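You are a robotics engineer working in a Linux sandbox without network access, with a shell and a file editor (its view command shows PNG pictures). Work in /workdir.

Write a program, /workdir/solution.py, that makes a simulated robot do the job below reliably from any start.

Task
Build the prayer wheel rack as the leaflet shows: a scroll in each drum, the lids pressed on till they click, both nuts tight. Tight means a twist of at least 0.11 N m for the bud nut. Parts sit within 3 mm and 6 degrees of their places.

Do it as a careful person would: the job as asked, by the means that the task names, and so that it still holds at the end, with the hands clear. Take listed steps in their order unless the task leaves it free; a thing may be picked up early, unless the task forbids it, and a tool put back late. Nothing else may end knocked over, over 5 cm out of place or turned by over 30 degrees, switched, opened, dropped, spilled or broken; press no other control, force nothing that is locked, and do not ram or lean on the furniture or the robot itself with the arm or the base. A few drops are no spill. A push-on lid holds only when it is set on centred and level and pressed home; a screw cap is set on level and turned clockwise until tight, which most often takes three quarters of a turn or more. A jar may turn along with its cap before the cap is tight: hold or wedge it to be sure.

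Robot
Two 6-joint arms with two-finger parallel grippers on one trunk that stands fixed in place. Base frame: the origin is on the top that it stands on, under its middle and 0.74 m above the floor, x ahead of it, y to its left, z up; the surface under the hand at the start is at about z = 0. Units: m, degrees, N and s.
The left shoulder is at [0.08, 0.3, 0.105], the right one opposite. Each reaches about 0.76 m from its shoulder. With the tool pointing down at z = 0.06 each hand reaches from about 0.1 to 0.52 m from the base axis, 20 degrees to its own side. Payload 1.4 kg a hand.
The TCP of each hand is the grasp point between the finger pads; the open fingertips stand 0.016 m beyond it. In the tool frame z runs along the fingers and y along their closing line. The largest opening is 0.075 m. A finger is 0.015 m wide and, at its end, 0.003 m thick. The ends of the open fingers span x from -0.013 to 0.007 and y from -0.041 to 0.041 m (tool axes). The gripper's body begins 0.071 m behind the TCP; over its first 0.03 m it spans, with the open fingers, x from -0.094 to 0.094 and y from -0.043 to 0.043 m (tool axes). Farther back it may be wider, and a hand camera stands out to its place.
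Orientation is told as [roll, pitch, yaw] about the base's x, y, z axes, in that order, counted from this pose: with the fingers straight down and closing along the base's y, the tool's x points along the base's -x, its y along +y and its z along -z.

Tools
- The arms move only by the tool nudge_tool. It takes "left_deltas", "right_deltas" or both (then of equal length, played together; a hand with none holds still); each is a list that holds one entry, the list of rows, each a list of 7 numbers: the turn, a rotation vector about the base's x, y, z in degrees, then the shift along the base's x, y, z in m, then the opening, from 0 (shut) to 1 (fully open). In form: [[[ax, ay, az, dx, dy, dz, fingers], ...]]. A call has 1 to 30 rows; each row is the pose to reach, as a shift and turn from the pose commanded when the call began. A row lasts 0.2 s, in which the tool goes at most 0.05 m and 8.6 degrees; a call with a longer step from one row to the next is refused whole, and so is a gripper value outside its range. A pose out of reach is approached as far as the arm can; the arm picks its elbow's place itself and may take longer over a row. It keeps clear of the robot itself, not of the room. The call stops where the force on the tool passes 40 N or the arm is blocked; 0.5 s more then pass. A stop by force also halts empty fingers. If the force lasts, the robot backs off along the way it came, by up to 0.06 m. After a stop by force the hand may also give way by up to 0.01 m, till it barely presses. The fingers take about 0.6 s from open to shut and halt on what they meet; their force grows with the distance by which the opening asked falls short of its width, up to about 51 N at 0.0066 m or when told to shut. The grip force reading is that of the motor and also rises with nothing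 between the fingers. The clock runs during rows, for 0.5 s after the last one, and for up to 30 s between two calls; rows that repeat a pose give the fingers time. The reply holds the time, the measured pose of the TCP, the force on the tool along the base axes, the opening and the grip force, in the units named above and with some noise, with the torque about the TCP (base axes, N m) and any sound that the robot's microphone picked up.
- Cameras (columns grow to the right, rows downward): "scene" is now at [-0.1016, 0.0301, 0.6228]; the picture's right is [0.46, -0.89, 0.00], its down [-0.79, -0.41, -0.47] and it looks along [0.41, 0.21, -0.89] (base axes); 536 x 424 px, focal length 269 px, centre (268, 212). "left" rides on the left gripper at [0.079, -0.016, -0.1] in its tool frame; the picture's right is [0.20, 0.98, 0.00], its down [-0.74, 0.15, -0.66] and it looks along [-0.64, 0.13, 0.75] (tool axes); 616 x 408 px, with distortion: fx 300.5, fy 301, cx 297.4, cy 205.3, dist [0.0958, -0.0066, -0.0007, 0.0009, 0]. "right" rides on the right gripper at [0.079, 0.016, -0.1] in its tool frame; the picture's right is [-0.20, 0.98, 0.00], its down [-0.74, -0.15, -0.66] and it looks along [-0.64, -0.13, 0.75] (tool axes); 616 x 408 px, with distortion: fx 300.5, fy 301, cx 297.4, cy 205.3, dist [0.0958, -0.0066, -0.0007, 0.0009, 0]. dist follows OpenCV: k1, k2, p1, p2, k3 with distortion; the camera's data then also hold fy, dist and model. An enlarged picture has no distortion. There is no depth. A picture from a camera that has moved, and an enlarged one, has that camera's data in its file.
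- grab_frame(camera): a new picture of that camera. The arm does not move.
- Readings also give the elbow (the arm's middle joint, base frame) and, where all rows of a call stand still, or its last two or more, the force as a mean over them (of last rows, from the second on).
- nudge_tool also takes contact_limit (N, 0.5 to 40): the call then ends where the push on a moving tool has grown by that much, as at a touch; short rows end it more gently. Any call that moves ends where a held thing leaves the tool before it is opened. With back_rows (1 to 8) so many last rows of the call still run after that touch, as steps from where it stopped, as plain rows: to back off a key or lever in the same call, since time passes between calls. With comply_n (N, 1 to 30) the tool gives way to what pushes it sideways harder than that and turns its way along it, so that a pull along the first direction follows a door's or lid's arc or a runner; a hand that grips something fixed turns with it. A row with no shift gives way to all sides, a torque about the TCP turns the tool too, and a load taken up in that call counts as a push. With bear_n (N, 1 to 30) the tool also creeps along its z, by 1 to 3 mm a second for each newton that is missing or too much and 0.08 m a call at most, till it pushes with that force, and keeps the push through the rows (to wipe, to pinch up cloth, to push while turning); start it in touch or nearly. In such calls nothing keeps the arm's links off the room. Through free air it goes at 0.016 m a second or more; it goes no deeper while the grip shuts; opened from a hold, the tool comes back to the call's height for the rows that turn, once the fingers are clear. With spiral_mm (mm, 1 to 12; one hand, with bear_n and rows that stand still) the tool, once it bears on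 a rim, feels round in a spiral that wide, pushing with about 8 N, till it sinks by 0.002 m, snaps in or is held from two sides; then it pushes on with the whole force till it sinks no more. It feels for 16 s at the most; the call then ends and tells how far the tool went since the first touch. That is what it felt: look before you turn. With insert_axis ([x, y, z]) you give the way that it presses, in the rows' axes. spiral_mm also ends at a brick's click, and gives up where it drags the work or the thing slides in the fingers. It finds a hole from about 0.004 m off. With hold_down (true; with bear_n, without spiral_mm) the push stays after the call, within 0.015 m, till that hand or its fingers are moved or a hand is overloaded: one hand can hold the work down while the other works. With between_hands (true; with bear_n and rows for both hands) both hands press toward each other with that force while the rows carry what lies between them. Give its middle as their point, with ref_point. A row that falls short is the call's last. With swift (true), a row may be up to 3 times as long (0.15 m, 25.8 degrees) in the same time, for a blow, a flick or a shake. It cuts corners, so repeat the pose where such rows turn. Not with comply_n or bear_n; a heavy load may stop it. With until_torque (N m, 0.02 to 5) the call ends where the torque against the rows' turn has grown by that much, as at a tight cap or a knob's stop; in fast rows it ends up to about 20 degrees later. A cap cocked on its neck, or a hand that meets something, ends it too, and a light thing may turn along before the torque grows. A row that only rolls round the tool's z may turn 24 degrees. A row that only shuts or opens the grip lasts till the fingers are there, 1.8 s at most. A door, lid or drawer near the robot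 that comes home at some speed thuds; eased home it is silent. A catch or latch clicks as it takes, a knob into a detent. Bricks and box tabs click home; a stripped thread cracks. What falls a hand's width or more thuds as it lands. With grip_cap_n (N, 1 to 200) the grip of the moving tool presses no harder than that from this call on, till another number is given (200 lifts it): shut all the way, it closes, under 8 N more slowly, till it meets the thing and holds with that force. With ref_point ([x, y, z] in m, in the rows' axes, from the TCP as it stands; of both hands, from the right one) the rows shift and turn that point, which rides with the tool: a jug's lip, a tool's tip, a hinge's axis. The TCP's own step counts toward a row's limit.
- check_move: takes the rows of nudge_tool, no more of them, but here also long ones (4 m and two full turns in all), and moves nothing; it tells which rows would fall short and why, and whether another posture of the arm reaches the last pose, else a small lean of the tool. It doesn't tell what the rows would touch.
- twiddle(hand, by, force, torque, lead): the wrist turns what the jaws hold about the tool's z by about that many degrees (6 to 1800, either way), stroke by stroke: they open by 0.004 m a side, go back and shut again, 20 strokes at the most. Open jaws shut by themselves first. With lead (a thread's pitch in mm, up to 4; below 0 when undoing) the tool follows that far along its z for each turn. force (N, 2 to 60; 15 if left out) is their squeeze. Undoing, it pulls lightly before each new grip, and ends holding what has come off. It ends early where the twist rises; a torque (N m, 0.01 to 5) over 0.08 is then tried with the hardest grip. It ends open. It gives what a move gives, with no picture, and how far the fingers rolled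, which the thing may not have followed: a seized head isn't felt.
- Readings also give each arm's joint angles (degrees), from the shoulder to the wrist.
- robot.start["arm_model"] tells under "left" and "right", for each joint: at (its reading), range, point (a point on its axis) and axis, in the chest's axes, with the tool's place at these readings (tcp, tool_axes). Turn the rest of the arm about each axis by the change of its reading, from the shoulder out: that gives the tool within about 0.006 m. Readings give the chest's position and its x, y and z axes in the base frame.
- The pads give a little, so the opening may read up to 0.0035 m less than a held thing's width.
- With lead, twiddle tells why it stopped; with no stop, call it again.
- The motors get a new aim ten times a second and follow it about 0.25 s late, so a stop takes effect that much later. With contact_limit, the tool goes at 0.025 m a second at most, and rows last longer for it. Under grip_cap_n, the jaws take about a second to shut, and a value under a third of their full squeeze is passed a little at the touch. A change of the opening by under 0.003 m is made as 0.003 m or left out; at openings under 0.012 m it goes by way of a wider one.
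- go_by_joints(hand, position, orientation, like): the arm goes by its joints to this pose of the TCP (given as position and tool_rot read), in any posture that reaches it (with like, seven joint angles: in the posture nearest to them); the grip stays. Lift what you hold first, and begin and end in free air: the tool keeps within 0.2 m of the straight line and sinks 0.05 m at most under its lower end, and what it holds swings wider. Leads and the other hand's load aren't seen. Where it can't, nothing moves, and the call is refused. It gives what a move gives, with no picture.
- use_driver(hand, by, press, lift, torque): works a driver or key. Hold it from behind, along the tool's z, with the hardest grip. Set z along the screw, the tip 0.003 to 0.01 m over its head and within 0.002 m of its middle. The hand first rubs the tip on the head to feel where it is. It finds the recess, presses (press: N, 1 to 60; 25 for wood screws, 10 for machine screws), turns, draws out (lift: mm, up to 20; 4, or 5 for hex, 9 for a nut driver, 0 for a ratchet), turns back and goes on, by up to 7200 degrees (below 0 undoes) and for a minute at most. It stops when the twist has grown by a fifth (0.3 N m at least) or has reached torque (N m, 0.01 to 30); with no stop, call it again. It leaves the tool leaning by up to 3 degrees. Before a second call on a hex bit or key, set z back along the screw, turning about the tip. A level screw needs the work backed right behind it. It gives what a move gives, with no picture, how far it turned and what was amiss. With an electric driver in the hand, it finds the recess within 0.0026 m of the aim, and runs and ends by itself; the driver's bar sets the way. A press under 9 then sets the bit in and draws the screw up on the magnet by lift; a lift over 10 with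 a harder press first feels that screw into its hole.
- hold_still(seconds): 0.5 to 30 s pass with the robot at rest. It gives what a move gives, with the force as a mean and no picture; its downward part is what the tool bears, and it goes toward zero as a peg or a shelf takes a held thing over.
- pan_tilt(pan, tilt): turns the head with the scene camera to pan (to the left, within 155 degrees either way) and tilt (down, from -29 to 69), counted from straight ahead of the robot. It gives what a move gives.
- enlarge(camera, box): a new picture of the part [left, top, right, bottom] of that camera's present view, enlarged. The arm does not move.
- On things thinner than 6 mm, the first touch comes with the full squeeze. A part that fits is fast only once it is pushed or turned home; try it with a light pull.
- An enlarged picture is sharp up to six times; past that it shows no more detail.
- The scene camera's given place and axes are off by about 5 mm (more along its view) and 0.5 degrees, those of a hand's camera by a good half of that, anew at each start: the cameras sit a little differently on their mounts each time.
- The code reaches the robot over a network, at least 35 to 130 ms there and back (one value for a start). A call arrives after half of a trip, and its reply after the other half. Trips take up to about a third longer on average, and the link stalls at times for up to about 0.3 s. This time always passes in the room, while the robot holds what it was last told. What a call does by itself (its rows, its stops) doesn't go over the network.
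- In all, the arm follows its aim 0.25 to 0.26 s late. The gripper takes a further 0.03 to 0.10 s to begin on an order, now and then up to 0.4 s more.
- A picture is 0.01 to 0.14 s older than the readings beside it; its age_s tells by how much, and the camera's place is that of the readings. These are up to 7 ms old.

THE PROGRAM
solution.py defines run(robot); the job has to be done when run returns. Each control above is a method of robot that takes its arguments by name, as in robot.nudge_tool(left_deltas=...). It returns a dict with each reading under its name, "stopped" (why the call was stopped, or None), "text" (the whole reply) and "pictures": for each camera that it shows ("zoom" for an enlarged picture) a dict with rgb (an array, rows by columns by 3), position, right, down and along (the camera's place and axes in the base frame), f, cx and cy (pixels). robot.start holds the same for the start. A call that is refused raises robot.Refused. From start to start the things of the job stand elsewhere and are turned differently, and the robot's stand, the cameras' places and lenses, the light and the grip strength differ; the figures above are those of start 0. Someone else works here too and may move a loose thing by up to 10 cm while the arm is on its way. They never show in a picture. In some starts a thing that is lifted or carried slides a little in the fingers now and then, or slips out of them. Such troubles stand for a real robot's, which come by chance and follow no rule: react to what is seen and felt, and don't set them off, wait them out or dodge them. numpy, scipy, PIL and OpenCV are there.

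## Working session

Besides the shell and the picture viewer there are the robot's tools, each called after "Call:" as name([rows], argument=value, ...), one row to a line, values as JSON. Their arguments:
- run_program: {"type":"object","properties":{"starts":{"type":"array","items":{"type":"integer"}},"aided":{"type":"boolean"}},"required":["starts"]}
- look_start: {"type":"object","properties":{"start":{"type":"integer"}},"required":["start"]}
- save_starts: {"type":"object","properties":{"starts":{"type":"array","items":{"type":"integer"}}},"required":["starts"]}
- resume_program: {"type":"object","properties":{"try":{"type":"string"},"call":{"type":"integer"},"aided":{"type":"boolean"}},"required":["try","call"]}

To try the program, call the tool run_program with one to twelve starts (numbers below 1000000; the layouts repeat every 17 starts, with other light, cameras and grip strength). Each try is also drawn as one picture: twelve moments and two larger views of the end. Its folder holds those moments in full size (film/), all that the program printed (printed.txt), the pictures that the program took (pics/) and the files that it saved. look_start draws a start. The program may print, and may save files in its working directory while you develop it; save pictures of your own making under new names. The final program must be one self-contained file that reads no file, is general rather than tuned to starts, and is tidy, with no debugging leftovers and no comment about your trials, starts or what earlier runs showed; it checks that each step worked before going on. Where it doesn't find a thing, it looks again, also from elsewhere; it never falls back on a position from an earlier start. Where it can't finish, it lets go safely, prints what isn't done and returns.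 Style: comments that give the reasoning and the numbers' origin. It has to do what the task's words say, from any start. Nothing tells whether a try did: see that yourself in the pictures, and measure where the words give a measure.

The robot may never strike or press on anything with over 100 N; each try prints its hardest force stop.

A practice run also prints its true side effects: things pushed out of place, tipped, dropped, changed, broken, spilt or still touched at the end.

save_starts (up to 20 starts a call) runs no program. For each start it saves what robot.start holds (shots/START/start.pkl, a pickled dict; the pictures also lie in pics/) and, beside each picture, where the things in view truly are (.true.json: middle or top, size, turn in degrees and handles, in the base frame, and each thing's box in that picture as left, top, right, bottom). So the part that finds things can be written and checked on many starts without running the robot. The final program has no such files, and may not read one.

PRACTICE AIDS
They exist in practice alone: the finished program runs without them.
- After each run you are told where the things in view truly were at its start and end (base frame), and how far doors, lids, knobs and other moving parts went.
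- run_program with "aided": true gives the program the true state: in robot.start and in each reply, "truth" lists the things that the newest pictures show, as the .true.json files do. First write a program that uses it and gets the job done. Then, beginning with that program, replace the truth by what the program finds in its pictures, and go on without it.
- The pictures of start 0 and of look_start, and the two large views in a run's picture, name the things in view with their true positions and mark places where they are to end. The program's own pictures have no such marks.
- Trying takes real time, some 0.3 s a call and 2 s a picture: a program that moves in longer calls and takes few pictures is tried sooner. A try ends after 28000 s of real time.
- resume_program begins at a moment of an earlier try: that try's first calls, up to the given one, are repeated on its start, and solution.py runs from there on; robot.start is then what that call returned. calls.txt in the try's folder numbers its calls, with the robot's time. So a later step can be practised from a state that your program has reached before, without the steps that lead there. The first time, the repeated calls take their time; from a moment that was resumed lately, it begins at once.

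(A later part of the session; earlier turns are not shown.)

```bash
cd /workdir && cat src/g_skills.py
```

```text
# ---------------------------------------------------------------------------------------------
# Handling. Every move near a part ends with a picture and is corrected from it.
# ---------------------------------------------------------------------------------------------

def examine(rig, view, thing, *doubts):
    """Find a thing in a view. A small part's distance shows only in its size, so it is enlarged."""
    if not rig.observe(view, thing, *doubts):
        return False
    if thing.name in ROUND:
        rig.observe(rig.closer(view, thing.middle(), 0.042 if thing.name == "drum" else 0.03), thing)
    return True


def look(rig, arm, thing=None):
    """Find the arm's load, and a thing on the table, in one picture of the hand's camera."""
    view = rig.picture(arm)
    if arm.load and not examine(rig, view, arm.load, *IN_HAND):
        raise Setback(f"the {arm.load.name} isn't seen in the fingers")
    if thing:
        planned = thing.pose()
        if not examine(rig, view, thing, *ON_TABLE):
            if thing in rig.loose():
                rig.lose(thing)
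            raise Setback(f"the {thing.name} isn't seen where it was")
        if norm((thing.pose() - planned)[:3, 3]) > 0.015:  # more than the plan's margins allow for
            raise Setback(f"the {thing.name} isn't where the move was planned")
    return view


def inspect(rig, part):
    """See from three sides which way up a part is, for from one side several rests can look alike."""
    def novelty(cameras):  # best from other sides than before, and from about half way up
        rays = unit(cameras[:, :3, 3] - part.middle())
        return -np.max([rays @ ray for ray in sights] + [0.5 * np.abs(rays[:, 2] - 0.7)], 0)

    def support(match):
        def alike(spot, tilt):
            cosine = spot[:3, 0] @ match[2][:3, 0] if tilt % 180 else 1
            return tilt == match[3] and (abs(cosine) if part.name in EITHER_WAY_UP else cosine) > 0.85

        return sum(max([0] + [m[0] - 1 for m in ballot if alike(*m[2:])]) for ballot in ballots) + 0.05 * (not match[3])

    sights, ballots = [], []
    for _ in range(3):
        arm, posture = vantage(rig, part.middle(), (0.17, 0.22, 0.3), novelty)
        travel(rig, arm, posture)
        view = rig.closer(rig.picture(arm), part.middle(), 0.06)
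        sights.append(unit(view.camera()[:3, 3] - part.middle()))
        ballots.append(rig.rests_seen(view, part))
    best = max(itertools.chain(*ballots), key=lambda match: support(match) + 0.01 * match[0], default=None)
    log("INSPECT", part.name, part.middle(), "was", part.tilt, np.array(sights), sorted({(round(float(support(m)), 2), m[3], int(round(heading(m[2][:3, 0]), -1))) for m in itertools.chain(*ballots)}, reverse=True)[:7])  #DEV
    if not best or support(best) < 0.25:
        rig.lose(part)
        raise Setback(f"the {part.name} isn't made out from close by")
    part.put(None, settled(best[2]), on_table(6, 8 if best[3] % 180 else 0.1), best[3])
    part.doubtful = False
    rig.observe(view, part)
    # What stopped a rolling part, and is wider than a jar, is the leaflet's front.
    if rig.clutter[norm(GRID - part.middle(), axis=-1) < 0.14].min() < -0.075:
        rig.fronts.append(part.middle())


def align(rig, arm, thing, goal, point, degrees, mm, slack=0.2):
    """Look and correct till the tool is at goal() within these limits, judged at one of its points.
    With each try the limits grow by the share slack, for a stretched arm can't be set so finely."""
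    for attempt in range(6):
        look(rig, arm, thing)
        off = norm(miss(arm.pose(), goal(), point) / np.sqrt(np.diag(spread(degrees, mm))))
        log("align", thing.name, attempt, "off %.2f" % off, miss(arm.pose(), goal(), point) * np.r_[[57.3] * 3, [1000] * 3])  #DEV
        if off < 1 + slack * attempt:
            return
        arm.settle(goal())
    raise Setback(f"the {arm.hand} hand doesn't come to rest at the {thing.name}")


def rise(arm, height):
    """Lift the hand straight up; it leans only from where the wrist can't go on without."""
    arm.follow(arm.posture(lifted(arm, arm.pose(), np.linspace(0, height, int(height / 0.015) + 2)[1:])), learn=0)


def check_grip(arm, kind):
    """The pads give by up to 3.5 mm; outside of that the fingers hold something else, or nothing."""
    if not -4.5 * MM < arm.width - kind.width < 2 * MM:
        raise Setback(f"the fingers read {arm.width / MM:.1f} mm on a {kind.name}")


def reach_for(rig, arm, part, goal):
    """Bring the open fingers round a part; goal(height) is the tool's pose that far above the hold."""
    kind, arm.aim = part.kind, goal()
    arm.opening = open_width(kind) / OPEN
    travel(rig, arm, arm.posture(lifted(arm, goal(), 0.06)))
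    look(rig, arm, part)
    top = carried(part.pose(), part_balls(part.name))[:, 2:].sum(1).max()
    above = top + 0.007 - tip_height(goal())  # the fingertips just clear the part
    lean = inv(goal(above)) @ lifted(arm, goal(), above)
    arm.line(goal(above) @ lean)
    align(rig, arm, part, lambda: goal(above) @ lean, kind.pad, 3, (4, 4, 5))
    arm.line(goal(), 0.008)
    align(rig, arm, part, goal, kind.pad, 2, (2.2, 2.2, 2))


def grip(rig, arm, part, hold, facing):
    kind = part.kind
    reach_for(rig, arm, part, lambda height=0.0: shift(z=height) @ part.pose() @ facing @ hold)
    # The pads centre the part and square it to themselves; its other offsets stay as they were.
    offset = gap(inv(hold), inv(arm.pose()) @ part.pose() @ facing) * [0, 1, 0, 1, 0, 1]
    arm.set_fingers(0, kind.grip)
    log("grip", kind.name, arm.width)  #DEV
    check_grip(arm, kind)
    part.put(arm, inv(hold) @ step(offset), spread((0.7, 1.2, 0.5), (1.2, 0.5, 1.2)), part.tilt)
    arm.load = part


def take(rig, arm, part, hold, facing):
    grip(rig, arm, part, hold, facing)
    rise(arm, 0.06)
    check_grip(arm, part.kind)
    look(rig, arm)
    log("held", part.name, gap(inv(hold), part.local()) * np.r_[[57.3] * 3, [1000] * 3])  #DEV


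def let_go(arm, *where):
    """Open a little and note where the load now is, as for Thing.put."""
    part, width, arm.load = arm.load, arm.load.kind.width, None
    part.put(*where)
    arm.set_fingers(width + 0.007)


def set_down(rig, arm, spots):
    """Put the load on the handiest of these free spots. One that had fallen over is turned as far
    toward upright as the hand can go, or else laid so that it suits the next swing best."""
    part, grasped = arm.load, inv(arm.load.local())
    downward = (turn(1, SLANTS) @ grasped)[:, 2, 2] < -0.45
    tilts = SLANTS[downward] if part.tilt else [0]
    flats = np.reshape([spot @ headings(part.kind) for spot in spots], (-1, 1, 4, 4))
    poses = flats @ np.array([lying(part.name, tilt) for tilt in tilts])
    if part.tilt:
        rests, (drops, costs) = outcome(part.kind, tilts)[0], landings(rig, arm, part, poses @ grasped)
        costs += prospects(rig, part, spots)[0][downward].reshape(len(tilts), -1).T
        poses[..., 2, 3] += drops
    else:
        rests, costs = tilts, table_costs(rig, arm, part.kind, shift(z=2 * MM) @ poses @ grasped)
    if not np.isfinite(costs).any():
        raise Setback(f"the {part.name} can't be set down as it is held")
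    i, j = np.unravel_index(costs.argmin(), costs.shape)

    def goal(height):
        return shift(z=height) @ poses[i, j] @ inv(part.local())

    arm.aim = goal(0)
    travel(rig, arm, arm.posture(lifted(arm, goal(0), 0.06)))
    check_grip(arm, part.kind)
    view = rig.picture(arm)
    examine(rig, view, part, *IN_HAND)  # if it isn't made out, the table will show where it is
    for landmark in rig.loose() + [rig.stand]:  # they tell how high the hand truly is here
        if rig.in_sight(view, landmark):
            rig.observe(view, landmark)
    arm.line(goal(0.012))
    arm.line(goal(-3 * MM), 0.005, learn=0)
    off = (part.pose() - poses[i, j])[:3, 3]
    log("set down", part.name, part.middle(), "off", off / MM, "tilt", tilts[j], "rest", rests[j], "cost %.2f" % costs[i, j])  #DEV
    if off[2] > 8 * MM:
        raise Setback(f"the {part.name} doesn't get down to the table")
    spot = shift(*off[:2]) @ flats[i, 0] @ turn(2, 180 * (tilts[j] < 0))
    part.doubtful = bool(part.tilt)
    let_go(arm, None, spot, on_table(8, 5) if part.tilt else on_table(2, 1), rests[j])
    rise(arm, 0.06)
    if not part.doubtful:
        look(rig, arm, part)


def rake(rig, part):
    """Draw a part that is out of reach nearer with the loose rail, and lay the rail back."""
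    rail = rig.loose("rail")[0]
    give = np.array([[raking(rig, arm, part, hold)[0] for hold in grasps(rail.kind)[0]] for arm in rig.arms])
    _, arm, moved, *how, spot = choose(rig, [rail], [give])
    home = moved.pose()
    take(rig, arm, moved, *how)
    if spot is not None:
        return set_down(rig, arm, [spot])
    hold = inv(rail.local())
    cost, poses = raking(rig, arm, part, hold)
    log("RAKE", part.name, part.middle(), arm.hand, "cost %.2f" % cost); checkpoint(rig, "rake")  #DEV
    if not np.isfinite(cost):
        raise Setback(f"the {part.name} can't be raked in with the rail as it is held")
    above, behind, end = poses @ hold
    stroke = (end - behind)[:3, 3]
    arm.aim, pull = behind, shift(*stroke - 0.04 * unit(stroke))  # the first 4 cm only take up gap and give
    travel(rig, arm, arm.posture(above))
    check_grip(arm, rail.kind)
    # The camera can't see the rail's lower end. The stretched arm is soft, at under 0.1 N a mm, so
    # aiming 5 mm into the table only makes sure that the end brushes it.
    arm.line(shift(z=-5 * MM) @ behind, 0.008, learn=0)
    arm.line(shift(z=-5 * MM) @ end, 0.006, learn=0)
    part.put(None, pull @ settled(part.anchor), on_table(10), part.tilt)
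    part.doubtful = True
    arm.line(pull @ above, learn=0)
    set_down(rig, arm, [home] + free_spots(rig, rail))
    inspect(rig, part)


def gauge(rig, arm, place, facing):
    """Stand the held nut on the rail for a moment. That tells its distance from the camera, which
    pictures alone give only to some 3 mm: too little to tell the stud's top from its thread."""
    nut = arm.load

    def spot():  # midway between the stud and the next hole
        return seat_of(rig, nut.kind, 0.8 * place) @ facing

    arm.line(shift(z=0.008) @ spot() @ inv(nut.local()))
    look(rig, arm, rig.stand)
    arm.line(shift(z=-0.005) @ spot() @ inv(nut.local()), 0.004, learn=0)
    look(rig, arm, rig.stand)
    log("gauge", gap(spot(), nut.pose()) * np.r_[[57.3] * 3, [1000] * 3]); truth_error(rig, arm, nut)  #DEV
    if abs(gap(spot(), nut.pose())[5]) > 4.5 * MM:
        raise Setback("the nut didn't come to stand on the rail")
    rig.belief.impose(lambda: inv(spot()) @ nut.pose(), np.r_[rig.stand.slots(), nut.slots()], np.eye(4),
                      spread((1, 1, 90), (100, 100, 0.2)))
    log("gauged", gap(spot(), nut.pose()) * np.r_[[57.3] * 3, [1000] * 3], rig.belief.x[nut.bias]); truth_error(rig, arm, nut)  #DEV
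    rise(arm, 0.018)


def thread(rig, arm, place, facing):
    """Bring the load's hole over the tip of its spindle or stud, and a little way down on it."""
    part, kind = arm.load, arm.load.kind
    tip = kind.tip - kind.seat

    def goal(height, offset=np.eye(4)):
        return shift(z=height) @ seat_of(rig, kind, place) @ facing @ offset @ inv(part.local())

    arm.aim = goal(0)
    travel(rig, arm, arm.posture(lifted(arm, goal(tip + 0.008), 0.016)))
    check_grip(arm, kind)
    look(rig, arm, rig.stand)
    if kind.name == "nut":
        gauge(rig, arm, place, facing)
    push, enough = (6 * MM, NUT_ENTERS / 2 * MM) if kind.name == "nut" else (9 * MM, 3.5 * MM)
    # A hole catches the pointed tip within 2.4 mm or more. The camera looks along the part's x and
    # is least sure of that, so after a miss the aim is shifted that way first.
    for x, y in ((0, 0), (2, 0), (-2, 0), (0, 2), (0, -2), (4, 0), (-4, 0)):
        offset = shift(x * MM, y * MM)
        arm.settle(goal(tip + 0.005, offset))
        align(rig, arm, rig.stand, lambda: goal(tip + 0.005, offset), part.local()[:3, 3],
              (1.5, 1.5, 0.4) if kind.name == "rail" else (1.5, 1.5, 10), (0.9, 0.9, 3), slack=0.4)
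        truth_error(rig, arm, part); checkpoint(rig, "hover " + kind.name)  #DEV
        arm.line(goal(tip - push, offset), 0.004, learn=0)
        check_grip(arm, kind)
        rig.belief.loosen(rig.stand.slot, on_table(0.5, 0.2))
        look(rig, arm, rig.stand)
        error = gap(seat_of(rig, kind, place) @ shift(z=tip) @ facing, part.pose())
        log("threaded", kind.name, x, y, error * np.r_[[57.3] * 3, [1000] * 3]); truth_error(rig, arm, part)  #DEV
        if norm(error[3:5]) < 6 * MM and error[5] < -enough:  # too near to have gone down beside the tip
            part.place = place
            return
        arm.line(goal(tip + 0.008, offset), learn=0)
        look(rig, arm, rig.stand)
    raise Setback(f"the {kind.name} didn't go onto the tip")


def height_left(rig, part):
    """How far above its seat a part on the stand is."""
    return (part.pose() - seat_of(rig, part.kind, part.place))[2, 3]


def press_home(rig, arm):
    """Press the lid down, harder and harder, till it clicks."""
    rest, knob = arm.command, apply(arm.load.local(), 0.02 * UP)
    for force in PRESSES:
        if not rig.clicked:
            arm.send([rest + arm.bearing(arm.q, knob, force)] * 3)
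            log("press", force, arm.force, rig.clicked)  #DEV
    arm.send([rest] * 2)


def leave(rig, arm):
    """Let go of a part on its spindle or stud, and see that it lies where it should."""
    part, kind = arm.load, arm.load.kind
    facing = turn(2, heading((inv(rig.stand.pose()) @ part.pose())[:3, 0]))
    let_go(arm, rig.stand, shift(part.place * MM, 0, kind.rest) @ facing, spread((0.5, 0.5, 0.1), (0.4, 0.4, 1)))
    rig.belief.loosen(rig.stand.slot, on_table(0.7, 0.3))
    view = rig.picture(arm)
    rig.observe(view, rig.stand)
    seen = examine(rig, view, part, 0.0, spread((2, 2, 0.1), (1, 1, 10)))
    log("SEATED", kind.name, part.place, seen, part.local()[:3, 3] / MM); truth_error(rig, arm, part)  #DEV
    # The drum's rim, 8 mm above the scroll's top, can pass for it.
    if part.local()[2, 3] - kind.rest > (12 if kind.name == "scroll" else 3) * MM:
        raise Setback(f"the {kind.name} sticks above its seat")
    if kind.name == "lid" and not rig.clicked:
        raise Setback("the lid didn't click")
    if kind.name != "nut":
        rig.finish(part)


def seat(rig, arm, drop=0.0):
    """Lower a threaded part to that far above its seat, and leave it. The spindle guides it now,
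    and knows better than the camera where it belongs, so the hand just goes straight down."""
    part, kind = arm.load, arm.load.kind
    arm.line(shift(z=drop + kind.rest - kind.seat - height_left(rig, part)) @ arm.pose(), 0.01, learn=0)
    checkpoint(rig, "lowered " + kind.name)  #DEV
    if kind.name == "lid":
        press_home(rig, arm)
    leave(rig, arm)
    rise(arm, max(kind.tip - kind.seat - drop, kind.height) - kind.low + 0.025)


def put_on(rig, arm, places):
    """Put the load on the handiest of these places of the stand."""
    part, kind = arm.load, arm.load.kind
    poses = np.array([seat_of(rig, kind, place) @ headings(kind) for place in places]) @ inv(part.local())
    costs, drops = seat_costs(rig, arm, kind, poses)
    if not np.isfinite(costs.min()):
        raise Setback(f"the {kind.name} can't be put on as it is held")
    i, j = np.unravel_index(costs.argmin(), costs.shape)
    log("put_on", kind.name, places[i], "facing", j, "drop", drops[i, j], "cost %.2f" % costs.min())  #DEV
    thread(rig, arm, places[i], headings(kind)[j])
    seat(rig, arm, drops[i, j])


def reseat(rig, part):
    """Take a part anew where it was left on its spindle, and push it the rest of the way."""
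    arm, hold, facing = choose_hold(rig, part)
    grip(rig, arm, part, hold, facing)
    seat(rig, arm)


def tighten(rig, nut):
    """Screw a nut down stroke by stroke, turning the tilted hand about the stud, till it is tight."""
    arm, hold, arc = choose_stroke(rig, nut)
    kind = nut.kind

    def goal(height=0.0, yaw=arc[0]):
        return shift(z=height) @ nut.pose() @ turn(2, yaw) @ hold

    def twist(yaws, height=-2 * MM, **options):
        """Turn through these facings, pressing down lightly, and read the torque about the stud."""
        arm.follow(arm.posture(goal(height, np.array(yaws))), learn=0, **options)
        value = (arm.torque + np.cross((arm.pose() - nut.pose())[:3, 3], arm.force))[2]
        log("twist", "%.0f %.3f" % (arc[0] - yaws[-1], value), "width %.1f" % (arm.width / MM))  #DEV
        return value

    def turn_back(yaws):
        """The open fingers go back higher up, where their tips can't catch the sides of the rail."""
        heights = np.minimum(np.arange(len(yaws)) / 2, 1) * HOP
        arm.follow(arm.posture(np.array([goal(*row) for row in zip(heights, yaws)][::-1])), learn=0)

    reach_for(rig, arm, nut, goal)
    free = [twist([yaw], HOP) for yaw in arc[1:5]][1:]  # what the joints' friction alone reads
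    turn_back(arc[:5])
    for _ in range(int(TURNS * 360 / (arc[0] - arc[-1]))):
        checkpoint(rig, "stroke")  #DEV
        align(rig, arm, rig.stand, goal, kind.pad, 3, (2.2, 2.2, 2.5))
        examine(rig, rig.picture(arm), nut, spread(0.1, (0.05, 0.05, 0.5)))
        log("stroke", "height %.1f" % (height_left(rig, nut) / MM), "idle %.3f" % np.median(free)); truth_error(rig, arm, nut, True)  #DEV
        # Each stroke begins as a short trial with a firm grip, under which the fingers slip only
        # at 0.3 N m or more. If the nut is free, the rest is turned with a grip that slips at a
        # quarter of that, so that the loose stand isn't dragged round when the nut meets the rail.
        arm.set_fingers(0, 35)
        check_grip(arm, kind)
        idle, yaw = np.median(free), arc[2]
        extra = [twist(arc[1:3]) - idle]
        while extra[-1] > TIGHT / 2.5 and sorted([0] + extra)[-2] < TIGHT and len(extra) < 7:
            yaw -= 3
            extra.append(twist([yaw]) - idle)
        tight = sorted([0] + extra)[-2] >= TIGHT  # twice, for one reading may be a stray one
        if not tight:
            free += [idle + extra[-1]] * bool(extra[-1] < TIGHT / 2.5)
            twist(np.r_[yaw, arc[arc < yaw]], grip_cap_n=8)
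        arm.set_fingers(kind.width + 0.012)
        if tight:
            break
        turn_back(arc)
    else:
        raise Setback("the nut doesn't get tight")
    look(rig, arm, rig.stand)
    log("TIGHT", np.array(extra), "height %.1f" % (height_left(rig, nut) / MM)); truth_error(rig, arm, nut, True)  #DEV
    if height_left(rig, nut) > 3.5 * MM:  # it began 6 mm up, and its height is seen to some 3 mm
        raise Setback("the nut sticks above the rail")
    rig.finish(nut)
    rise(arm, 0.05)
```

```bash
cd /workdir && cat src/f_plan.py
```

```text
# ---------------------------------------------------------------------------------------------
# Planning: which arm takes a part at which angle, and by which way it gets there
# ---------------------------------------------------------------------------------------------

YAWS = np.arange(0, 360, 12)
TILTS = (-36, -24, -12, 0, 10, 20, 30, 40, 48, 55)
SLANTS, SWINGS = np.arange(-180, 180, 6), np.arange(-54, 61, 6)  # fingers to a fallen part's axis, to the plumb
DROPS = np.array([0, 4, 8, 12, 16, 20, 24, 28, 33, 40]) * MM
RELAY = 3.0  # what it costs to set a part down on the way, on the scale of the other costs
HOP = 8 * MM  # how far the hand rises between the strokes on a nut, and about how far the nut sinks in all
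HANDY = 0.62  # m from an arm's base; from some 0.67 on, the hand can't get down to a low part


def apart(A, B):
    """For each set of balls in A, its least clearance from the balls B."""
    d = norm(A[..., :, None, :3] - B[..., None, :, :3], axis=-1) - A[..., :, None, 3] - B[..., None, :, 3]
    return d.min((-1, -2))


def from_body(hand, Q, balls):
    """For each posture, the clearance of forearm and hand (balls in tool axes) from the robot itself."""
    limbs, balls = link_balls(hand, Q), carried(forward(hand, Q), balls)
    both = np.concatenate([balls, limbs[:, 6:]], 1)
    feet = np.min([foot.distance(both[..., :3]) for foot in FEET], 0) - both[..., 3]
    return np.min([feet.min(1), apart(both, FIXED_BALLS), apart(balls, limbs[:, :5])], 0)


def allowed(hand, Q, width):
    """The clearance from itself as the robot judges it: by its readings, and with 11 mm more round
    the fingers and the gripper's body."""
    balls = hand_balls(hand, width)[::-2]
    balls[:, 3] += 0.011 * (balls[:, 2] > -0.1)
    # A wrist over the base's axis would leave open which way the base joint turns.
    wrist = apply(turn(2, -Q[:, 0]), links(hand, Q)[3][:, None, :3, 3] - base_of(hand))[:, 0, 0]
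    return np.minimum(from_body(hand, Q, balls), wrist - 0.02)


def from_things(rig, balls, arm, skip):
    """For each set of balls, its clearance from the table and from what stands on it."""
    P, r = balls[..., :3], balls[..., 3]
    d = np.minimum(rig.from_clutter(P), P[..., 2] + 0.012 * (r < 3.5 * MM)) - r  # tips may skim the table
    for thing in rig.things:
        if thing is not skip and thing.carrier is not arm:
            pose = thing.pose()
            near = (norm(P - pose[:3, 3], axis=-1) - r < thing.size + 0.05) & (P[..., 2] - r < pose[2, 3] + 0.18)
            d[near] = np.minimum(d[near], thing.distance(P[near]) - r[near])
    return d.min(-1)


def room(rig, arm, Q, width, load=None, skip=None, present=False):
    """For each posture, the least clearance of arm, hand and load (balls in tool axes) from all else.
    The other arm counts as it stands at present, or else by the column that it can't get out of the way."""
    if not 0 < len(Q) <= 200:  # in batches, to keep the arrays small
        batches = [room(rig, arm, Q[i:i + 200], width, load, skip, present) for i in range(0, len(Q), 200)]
        return np.concatenate([[]] + batches)
    true, balls = arm.true(Q), hand_balls(arm.hand, width)
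    balls = balls if load is None else np.vstack([balls, load])
    tool = forward(arm.hand, true)
    both = np.concatenate([link_balls(arm.hand, true), carried(tool, balls)], 1)
    least = np.min([from_things(rig, both[:, 6:], arm, skip), allowed(arm.hand, Q, width),
                    from_body(arm.hand, true, balls[::-2]) + 4 * MM]
                   + [3 * MM * (norm(Q - bump, axis=1) - 10) for bump in arm.bumps], 0)
    base = base_of(rig.other(arm).hand)
    other = rig.other(arm).balls(every=10) if present else chain(base + 0.04 * UP, base + 0.3 * UP, 0.045, 6)
    other = other[norm(other[:, None, None, :3] - both[:, 5::40, :3], axis=-1).min((1, 2)) < 0.35]
    return np.minimum(least, apart(both, other) - 0.02) if len(other) else least  # both arms' places are unsure


def burden(arm):
    """The balls of an arm's load in tool axes, if it has one."""
    return carried(arm.load.local(), part_balls(arm.load.name)) if arm.load else None


def lifted(arm, T, height):
    """Poses that far above T (either may be an array). Where the arm can't keep the orientation up
    there, with a few degrees and millimetres to spare, the tool leans outward. Close to the arm's
    own base it also moves outward, once the fingers are clear, or the camera would meet the arm."""
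    height, away = np.asarray(height)[..., None], (T[..., :3, 3] - base_of(arm.hand)) * [1, 1, 0]
    out, about = T + 0 * height[..., None], turn(2, heading(away))
    out[..., :3, 3] += height * UP + unit(away) * np.clip(height - 0.03, 0, 0.03) * ramp(norm(away, axis=-1)[..., None], 0.14, 0.11)
    for lean in (4, 8, 14, 22, 32):
        Q = arm.posture(out)
        short = (room_in_joints(Q) < 3) | (spare_reach(Q) < 3 * MM)
        if not short.any():
            break
        out[..., :3, :3] = np.where(short[..., None, None], about @ turn(1, -lean) @ inv(about) @ T, out)[..., :3, :3]
    return out


def tip_height(T):
    """How high the fingertips' lowest corner is with the tool at T (or at each of an array of poses)."""
    z, back, front = FINGER[0][:3]
    return apply(T, np.array([[back, 0, z], [front, 0, z]]) * MM)[..., 2].min(-1)


def grasp(tilt, low, pad, along=0.0):
    """The tool's pose in an upright part's axes, the tips' lowest corner at the height low."""
    R = pointing(0, tilt)
    return shift(along - apply(R, pad)[0], 0, low - tip_height(R)) @ R


def grasps(kind):
    """The ways to hold a kind of part, and their costs: 20 degrees of tilt set the pads plumb."""
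    alongs = (0, -0.03, 0.03) if kind.name == "rail" else (0,)
    found = [(grasp(tilt, kind.low, kind.pad, along), ((tilt - 18) / 35) ** 2 + 30 * abs(along))
             for tilt in TILTS for along in alongs]
    # Far out, the camera under the hand meets the table. It does so later if the very tips take
    # a tall part at its top.
    if kind.height > 0.03:
        found += [(grasp(tilt, kind.height - 0.011, np.array([0, 0, 0.012])), 3.0) for tilt in (55, 59, 63)]
    return tuple(map(np.array, zip(*found)))


def headings(kind):
    return turn(2, (0, 180) if kind.name == "rail" else YAWS)


def open_width(kind):
    return kind.width + 0.018  # the hand is lined up to about 4 mm before it comes down


def posture_cost(Q):
    """Far from the joints' limits, with a straight wrist and with reach to spare is best, so that
    a part that sits a little off can still be lined up. Infinite where out of reach."""
    margin = room_in_joints(Q)
    cost = 2.5 * np.exp(-np.maximum(margin, 0) / 7) + 3 * np.exp(-spare_reach(Q) / 0.012)
    return np.where(margin > 2, cost + (Q[..., 4] / 50) ** 2 + (Q[..., 5] / 130) ** 2, np.inf)


def pose_cost(arm, poses):
    """The postures for these poses, and their cost. What is like a pose that has failed costs more."""
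    Q = arm.posture(poses)
    cost = posture_cost(Q)
    for T in arm.shunned:
        turned = 3 - (poses[:, :3, :3] * T[:3, :3]).sum((1, 2))  # about the angle squared
        cost += 2.5 * np.exp(-turned / 0.2 - (norm(poses[:, :2, 3] - T[:2, 3], axis=1) / 0.06) ** 2)
    return Q, cost


def tightness(clearance):
    return np.where(clearance > 0, 3 * np.exp(-np.maximum(clearance, 0) / 0.005), np.inf)


def blindness(rig, arm, Q, points, skip):
    """A cost for each posture in which something stands between the camera and its point."""
    eyes = (forward(arm.hand, arm.true(Q)) @ arm.lens)[:, :3, 3]
    sight = points[:, None] + (eyes - points)[:, None] * np.linspace(0.15, 0.9, 12)[:, None]
    return 2.5 * ramp(from_things(rig, np.pad(sight, ((0, 0), (0, 0), (0, 1))), arm, skip), 0.008, -0.003)


def table_costs(rig, arm, kind, poses, skip=None):
    """What it costs to come down to each of these tool poses on the table with open fingers."""
    flat = poses.reshape(-1, 4, 4)
    Q, cost = pose_cost(arm, flat)
    fine = np.flatnonzero(np.isfinite(cost))
    top = arm.posture(lifted(arm, flat[fine], 0.06))
    fine, top = fine[room_in_joints(top) > 2], top[room_in_joints(top) > 2]
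    total, both = np.full(len(flat), np.inf), (Q[fine], top)
    clear = np.minimum(*(room(rig, arm, q, open_width(kind), skip=skip) for q in both))
    blind = np.maximum(*(blindness(rig, arm, q, apply(flat[fine], kind.pad[None])[:, 0], skip) for q in both))
    total[fine] = cost[fine] + tightness(clear) + blind + 0.7 * np.maximum(1 - tip_height(flat[fine]) / MM, 0)
    return total.reshape(poses.shape[:-2])


def seat_costs(rig, arm, kind, poses, skip=None):
    """For tool poses that hold a part on its seat: the cost, and how far above the seat the hand has
    to let go. Only bush, drum and scroll may slide the rest of the way."""
    flat, rise = poses.reshape(-1, 4, 4), kind.tip - kind.seat
    cost = pose_cost(arm, shift(z=rise + 0.008) @ flat)[1]
    total, drop = np.full(len(flat), np.inf), np.zeros(len(flat))
    for height in DROPS if kind.name in ("bush", "drum", "scroll") else DROPS[:1]:
        fine = np.flatnonzero(cost + 60 * height < total)
        Q = arm.posture(shift(z=height + (kind.rest - kind.seat) / 2) @ flat[fine])
        fine, Q = fine[room_in_joints(Q) > 2], Q[room_in_joints(Q) > 2]
        here = cost[fine] + 60 * height + 0.5 * tightness(room(rig, arm, Q, kind.width + 0.007, skip=skip) - MM)
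        if kind.name == "lid" and len(Q):  # the commands that press it home have to be allowed too
            Q = Q + arm.bearing(Q, kind.pad, PRESSES[-1])
            here += 3 * ramp(np.minimum(allowed(arm.hand, Q, kind.width) / MM, 3 * room_in_joints(Q)), 12, -12)
        drop[fine[here < total[fine]]] = height
        total[fine] = np.minimum(total[fine], here)
    return total.reshape(poses.shape[:-2]), drop.reshape(poses.shape[:-2])


def free_spots(rig, part, clear_of=None):
    """Poses on bare table between the arms where a part can be set down to be taken anew."""
    known = np.array([t.pose()[:2, 3] for t in rig.things] + [base_of(hand)[:2] for hand in SIDE], np.float32)
    hull, outline_balls, found = cv2.convexHull(known), part_balls(part.name), []
    bare = cv2.erode(cv2.morphologyEx(rig.bare.astype(np.uint8), cv2.MORPH_CLOSE, disc(4)), disc(3))
    yaws = range(0, 180, 30) if part.name == "rail" else (0,)
    for x, y, yaw in itertools.product(np.arange(0.12, 0.44, 0.03), np.arange(-0.24, 0.25, 0.03), yaws):
        T = shift(x, y) @ turn(2, yaw)
        P = apply(T, outline_balls[:, :3])
        if cv2.pointPolygonTest(hull, (x, y), True) > -0.05 and sample(bare, (P[:, 1::-1] - GRID[0, 0, 1::-1]) / CELL).all():
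            found.append((T, P))
    P = np.array([P for _, P in found]).reshape(len(found), -1, 3)
    gaps = [t.distance(P).min(1) - 0.05 * (t is clear_of) for t in rig.things if t is not part]
    gaps += [s.distance(P).min(1) for s in FEET] + [rig.from_clutter(P).min(1)]
    score = np.minimum(np.min(gaps, 0), 0.06) - 0.1 * np.array([abs(T[1, 3]) + abs(T[0, 3] - 0.25) for T, _ in found])
    spots = []
    for i in np.argsort(-score):
        if np.min(gaps, 0)[i] > 0.02 and all(norm(found[i][0] - T) > 0.07 for T in spots) and len(spots) < 8:
            spots.append(found[i][0])
    return spots


def seat_of(rig, kind, place):
    return rig.stand.pose() @ shift(place * MM, 0, kind.seat)


def hold_costs(rig, part, pose):
    """By arm and hold: what it costs to take a part from this pose on the table, and with which
    facing. In a tight corner finer steps are tried, and a sideways lean, which the pads square out."""
    holds, liking = grasps(part.kind)
    facings, extra = headings(part.kind), 0.0
    for _ in range(1 + (part.name in ROUND)):
        poses = pose @ facings @ holds[:, None]
        costs = np.array([table_costs(rig, arm, part.kind, poses, part) for arm in rig.arms]) + liking[:, None] + extra
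        best = costs.min(2), facings[costs.argmin(2)]
        if costs.min() < 2.5:
            break
        leans, pivot = np.repeat([0, -6, 6], 60), shift(z=part.kind.low)
        facings, extra = turn(2, np.arange(180) * 6) @ pivot @ turn(0, leans) @ inv(pivot), np.abs(leans) / 6
    return best


def clearings(rig, part, cost, reckon):
    """Ways to move a loose neighbour without which a part's cost, as reckon() gives it, would be so
    much less that this pays. Each is given as for cheapest."""
    for other in rig.loose() if cost > RELAY + 1 else ():
        if other is not part and not other.tilt and other.distance(part.middle()) < 0.13:
            rig.things.remove(other)
            without = reckon()
            rig.things.append(other)
            if without + RELAY < cost:
                take, facing = hold_costs(rig, other, other.pose())
                return [(take + hold_costs(rig, other, spot)[0], facing, other, spot)
                        for spot in free_spots(rig, other, clear_of=part)]
    return []


def cheapest(rig, options):
    """Of options (costs by arm and hold, facings, part, spot) the best, as (arm, part, hold, facing, spot)."""
    total, facing, part, spot = min(options, key=lambda option: option[0].min())
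    a, g = np.unravel_index(total.argmin(), total.shape)
    log("PLAN", part.name, part.pose()[:3, 3], rig.arms[a].hand, "grasp", g, "facing %.0f lean %.0f" % (heading(facing[a, g][:, 0]), 57.3 * facing[a, g][2, 1]), "cost %.2f" % total.min(), None if spot is None else spot[:2, 3])  #DEV
    if not np.isfinite(total.min()):
        raise Setback(f"no arm can take the {part.name} to its place")
    return rig.arms[a], part, grasps(part.kind)[0][g], facing[a, g], spot


def giving(rig, kind, place):
    """By arm and hold: what it costs to put a kind of part on that place of the stand."""
    poses = seat_of(rig, kind, place) @ headings(kind) @ grasps(kind)[0][:, None]
    return np.array([seat_costs(rig, arm, kind, poses)[0].min(1) for arm in rig.arms])


def raking(rig, arm, part, hold):
    """The best stroke with which the rail, hanging from the hand like a hoe's blade, draws a far part
    in: its cost, and the rail's poses above the table beyond the part, on it there, and at the end."""
    away, best = part.middle() - base_of(arm.hand), (np.inf, None)
    balls, extent = carried(inv(hold), part_balls("rail")), norm(part_balls(part.name)[:, :2], axis=1).max()
    top = 2 * part.middle()[2]
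    for aside, lean in itertools.product((0, -15, 15, -30, 30), (5, 15, 25)):
        touch = extent + top * np.tan(np.radians(lean))
        end = touch - 0.02 - (norm(away[:2]) - HANDY) / np.cos(np.radians(aside))  # the rail gives by 2 cm
        # The way is checked 6 cm beyond its end, for the part that is pushed ahead needs room too.
        stops = [(touch + 0.02, top + 0.025), (touch + 0.02, 0), (end, 0)] + [(x, 0) for x in np.linspace(touch, end - 0.06, 8)]
        poses = (shift(*part.middle()[:2]) @ turn(2, heading(away) + aside) @ np.array([shift(x, 0, z) for x, z in stops])
                 @ turn(1, -90 - lean) @ shift(SHAPES["rail"][0].half[0], 0, -KINDS["rail"].height))
        Q, costs = pose_cost(arm, shift(z=0.012) @ poses @ hold)
        if costs.max() < best[0]:
            cost = costs.max() + tightness(room(rig, arm, Q, KINDS["rail"].width, balls, part).min()) + abs(aside) / 60
            best = min(best, (cost, poses[:3]), key=lambda entry: entry[0])
    return best


def choose(rig, parts, gives):
    """Given what each of some uses costs by arm and hold, which to serve next, and what to take for it
    and how: (the use's index, arm, part, hold, facing, spot). The tool's pose in the part's axes is
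    facing @ hold. With a spot the part is only set down there: it is in the way of another one, or no
    single hold suits both the table and the use."""
    takes, facings = zip(*(hold_costs(rig, part, part.pose()) for part in parts))
    liking = grasps(parts[0].kind)[1]
    direct = np.array([[(take + give).min() for give in gives] for take in takes])
    relayed = np.array([[take.min() + (give + liking).min() + RELAY for give in gives] for take in takes])
    costs = np.minimum(np.minimum(direct, relayed), 99)
    count = min(costs.shape)
    pairs = min((list(zip(p, s)) for p in itertools.combinations(range(len(parts)), count)
                 for s in itertools.permutations(range(len(gives)), count)), key=lambda pairs: sum(costs[p] for p in pairs))
    i, j = min(pairs, key=lambda pair: costs[pair])
    part = parts[i]
    options = [(takes[i] + gives[j], facings[i], part, None)]
    for spot in free_spots(rig, part) if relayed[i, j] < direct[i, j] else ():
        there = hold_costs(rig, part, spot)[0]
        options.append((takes[i] + there + (there + gives[j]).min() + RELAY, facings[i], part, spot))
    options += clearings(rig, part, takes[i].min(), lambda: hold_costs(rig, part, part.pose())[0].min())
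    log("choose", part.name, j, "take %.2f give %.2f" % (takes[i].min(), gives[j].min()))  #DEV
    return j, *cheapest(rig, options)


def outcome(kind, tilts):
    """For a fallen part that is let go at these tilts: the rest that it comes to, and a cost for
    how far it has to topple for that."""
    period = 180 if kind.name in EITHER_WAY_UP else 360
    tilts, rests = np.abs((tilts + period / 2) % period - period / 2)[..., None], np.array((0,) + kind.rests)
    costs = np.where((rests > 0) == (tilts > kind.rights), np.abs(tilts - rests) / 20, np.inf)
    return rests[costs.argmin(-1)], costs.min(-1)


def landings(rig, arm, part, poses):
    """For tool poses at which a part that is being turned touches the table: how much higher it has
    to be let go for the tilted hand to stay clear, and what that costs."""
    balls = hand_balls(arm.hand, OPEN)
    balls = balls[balls[:, 3] > 5 * MM]
    drops = np.maximum(6 * MM - (apply(poses, balls[:, :3])[..., 2] - balls[:, 3]).min(-1), 0)
    raised = poses + drops[..., None, None] * (shift(z=1) - np.eye(4))
    return drops, table_costs(rig, arm, part.kind, raised, part) + (drops / 0.02) ** 2


def prospects(rig, part, spots):
    """What it still costs to get a fallen part upright: once it is let go (by its tilt, the spot and
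    its heading), and while it is held (by the arm and the fingers' slant to the part's axis). The
    hand swings through 90 degrees at best, and only with the part lying at a favourable heading."""
    kind, half = part.kind, len(YAWS) // 2
    ends = np.array([spot @ shift(z=max(kind.waist, 0.011)) @ pointing(YAWS, SWINGS[:, None]) @ shift(*-kind.pad)
                     for spot in spots])
    drops, costs = np.swapaxes([landings(rig, arm, part, ends) for arm in rig.arms], 0, 1)  # by arm, spot, swing, yaw
    rests, topple = outcome(kind, SLANTS)
    after = np.tile(np.where(rests == 0, topple, np.inf)[:, None, None], (1, len(spots), len(YAWS)))

    def held(slants):
        tilts = np.round((slants[:, None] - SWINGS + 180) / 6).astype(int) % len(SLANTS)
        return (costs.min((1, 3))[:, None] + after.min((1, 2))[tilts]).min(2)

    for rest in kind.rests:  # each builds on those that are nearer upright
        along, against = (np.where(drops > 0, np.inf, costs + held(SWINGS + side * rest)[:, None, :, None]).min((0, 2))
                          for side in (1, -1))
        left = RELAY + np.minimum(along, np.roll(against, half, 1))
        for k in np.flatnonzero(rests == rest):
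            after[k] = topple[k] + (np.roll(left, half * (SLANTS[k] < 0), 1) if rest < 180 else left.min(1)[:, None])
    return after, held(SLANTS)


def choose_turn(rig, part):
    """How to take a part that has fallen over, so that a swing of the hand about the fingers' closing
    line brings it nearest to upright: (arm, part, hold, facing, spots). A neighbour may have to go first."""
    kind, spots = part.kind, free_spots(rig, part)[:5]
    holds = shift(z=kind.waist) @ pointing(0, SLANTS) @ shift(*-kind.pad)
    facings = turn(2, (0, 180) if part.tilt % 180 else YAWS)
    poses = part.pose() @ facings @ holds[:, None]

    def takes():
        costs, downward = np.full((2,) + poses.shape[:2], np.inf), poses[..., 2, 2] < -0.6
        costs[:, downward] = [table_costs(rig, arm, kind, poses[downward], part) for arm in rig.arms]
        return costs

    take = takes()
    aside = clearings(rig, part, take.min(), lambda: takes().min())
    if aside:
        *move, spot = cheapest(rig, aside)
        return *move, [spot]
    total = take + prospects(rig, part, spots)[1][..., None]
    a, g, h = np.unravel_index(total.argmin(), total.shape)
    log("TURN", part.name, part.middle(), part.tilt, rig.arms[a].hand, "cost %.2f take %.2f" % (total.min(), take[a, g, h]), "slant", SLANTS[g], "facing", h)  #DEV
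    if not np.isfinite(total.min()):
        raise Setback(f"no arm can get at the {part.name} that has fallen over")
    return rig.arms[a], part, holds[g], facings[h], spots


def choose_hold(rig, part):
    """The arm, the hold and the facing with which to grip a part where it sits on the stand."""
    holds, liking = grasps(part.kind)
    poses = part.pose() @ headings(part.kind) @ holds[:, None]
    costs = np.array([seat_costs(rig, arm, part.kind, poses, part)[0] + liking[:, None] for arm in rig.arms])
    if not np.isfinite(costs.min()):
        raise Setback(f"no arm can get at the {part.name}")
    a, g, h = np.unravel_index(costs.argmin(), costs.shape)
    return rig.arms[a], holds[g], headings(part.kind)[h]


def choose_stroke(rig, nut):
    """The arm, the hold and the clockwise run of facings with which to turn a nut on its stud."""
    yaws, options = -np.arange(0, 360, 7.5), []
    for arm, (hold, liking) in itertools.product(rig.arms, zip(*grasps(nut.kind))):
        poses = nut.pose() @ turn(2, yaws) @ hold
        Q, cost = arm.posture(poses), np.maximum(*(pose_cost(arm, shift(z=z) @ poses)[1] for z in (-HOP, HOP)))
        fine = np.isfinite(cost)
        cost[fine] += liking + tightness(room(rig, arm, Q[fine], open_width(nut.kind), skip=nut))
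        for count in (25, 21, 17, 13, 9, 6):
            mean = np.mean([np.roll(cost, -k) for k in range(count)], 0)
            options.append((mean.min() + 25 / count, arm, hold, yaws[mean.argmin()] + yaws[:count]))
    cost, *choice = min(options, key=lambda option: option[0])
    log("STROKE", choice[0].hand, "cost %.2f" % cost, choice[2][[0, -1]], "tilt %.0f" % np.degrees(np.arccos(-choice[1][2, 2])))  #DEV
    if not np.isfinite(cost):
        raise Setback("no arm can turn the nut")
    return choice


def tucked(arm, base, reach=0.23):
    """A posture drawn in toward the arm's base, the fingertips well above the stand and the jars."""
    place = shift(*base_of(arm.hand)[:2]) @ turn(2, base) @ shift(reach, 0, 0.21)
    return inverse(arm.hand, place @ pointing(0, 22))


def travel(rig, arm, goal, alone=False):
    """Go to a posture by the way that best combines shortness and clearance. The ways tried first
    lead up and in from both ends; if none of them is clear, their corners are varied at random."""
    if room_in_joints(goal) < 0:
        raise Setback("a pose is out of reach")
    if not alone:
        park(rig, rig.other(arm), arm.balls(goal, every=10))
    arm.regain_track()
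    load, width, escapes, rated = burden(arm), max(arm.width, arm.opening * OPEN), [], []
    for q in (arm.q, goal):
        T = forward(arm.hand, arm.true(q))
        high, home = arm.posture(lifted(arm, T, max(0.19 - T[2, 3], 0.02))), tucked(arm, q[0])
        escapes.append([[], [home]] + [[high], [high, home]] * bool(room_in_joints(high) > 2))
    ways = [out + back[::-1] + [goal] for out in escapes[0] for back in escapes[1]]
    ends = room(rig, arm, np.array([arm.q, goal]), width, load, present=True)
    for _ in range(5):
        for way in ways:
            path = arm.spaced(way, 0.025, 10, arm.q)
            clear = room(rig, arm, path, width, load, present=True)
            cost = 0.04 * len(path) + np.exp(-np.maximum(clear, -0.03) / 0.012).sum() + 30 * (clear.min() < 0)
            rated.append((cost, clear.min(), way, path))
        rated.sort(key=lambda entry: entry[0])
        for cost, least, way, path in [entry for entry in rated if entry[1] > min(*ends, 0.006) - 0.003][:3]:
            probe = path[np.linspace(0, len(path) - 1, min(len(path), 30)).astype(int)]
            log("travel", arm.hand, "try", _, "rows", len(path), "room %.3f" % least, ends, goal)  #DEV
            if least > min(ends[0], 0) - 0.004 and arm.reachable(probe) == len(probe):
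                try:
                    return arm.swing(way)
                except Setback as trouble:
                    if re.search("blocked|force", str(trouble)):  # something that isn't on the map is just ahead
                        arm.bumps.append(path[norm(path - arm.q, axis=1).argmin():][:3][-1])
                    raise
        ways = [[np.clip(q + rig.chance.normal(size=6) * 15, LIMITS[0] + 8, LIMITS[1] - 8)
                 for q in way[:-1] or [(arm.q + goal) / 2]] + [goal] for _, _, way, _ in rated[:4] * 5]
    raise Setback(f"no clear way for the {arm.hand} arm")


def park(rig, arm, clear_of=None):
    """Draw an arm in and turn it outward, as far as what stands beside the table allows. Its elbow
    then leans back, so it stays farther out where the other arm (given as balls) needs that room."""
    Q = np.array([tucked(arm, outward * SIDE[arm.hand], reach) for reach in (0.23, 0.36) for outward in (60, 45, 30, 15, 0)])
    there = np.abs(Q - arm.q).max(1) < 3
    merit = np.minimum(room(rig, arm, Q, OPEN, burden(arm), present=True), 0.03) + 2 * MM * there
    if clear_of is not None:
        merit += 0.5 * np.minimum(apart(arm.balls(Q, every=10), clear_of), 0.07)
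    if not there[merit.argmax()]:
        travel(rig, arm, Q[merit.argmax()], alone=True)


def outlooks(rig, arm, point, distances, margin):
    """Postures from which the hand's camera sees a point above the fingers in its picture."""
    aims = [apply(arm.lens, d * unit(np.array([0, -0.3, 1]))) for d in distances]
    poses = np.array([shift(*point) @ pointing(YAWS, tilt) @ shift(*-aim)
                      for tilt in range(-30, 50, 10) for aim in aims]).reshape(-1, 4, 4)
    Q = arm.posture(poses)
    Q = Q[(room_in_joints(Q) > 5) & (np.abs(Q[:, 4]) < 45) & (np.abs(Q[:, 0]) < 110)]
    clear = room(rig, arm, Q, OPEN)
    return Q[clear > np.clip(0.75 * clear.max(initial=0), 0.02, margin)]


def vantage(rig, point, distances, merit):
    """An arm and a posture from which a point is in plain sight; merit rates an array of camera poses."""
    options = []
    for arm in rig.arms:
        Q = outlooks(rig, arm, point, distances, 0.04) if not arm.load else []
        if len(Q):
            cost = 0.1 * posture_cost(Q) + 0.2 * blindness(rig, arm, Q, np.tile(point, (len(Q), 1)), None)
            cost += 0.15 * (point[1] * SIDE[arm.hand] < 0) - merit(forward(arm.hand, arm.true(Q)) @ arm.lens)
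            options.append((cost.min(), arm, Q[cost.argmin()]))
    if not options:
        raise Setback("no hand can look there")
    return min(options, key=lambda option: option[0])[1:]


def coverage(cameras, points):
    """How well each camera pose shows each point: above the fingers, and steeply, as less is then hidden."""
    x, y, depth = np.moveaxis(apply(inv(cameras), points), -1, 0)
    shown = (np.abs(x) < 0.9 * depth) & (np.abs(y / depth + 0.3) < 0.3) & (depth < 0.6)
    return shown * unit(cameras[..., None, :3, 3] - points)[..., 2] ** 2
```

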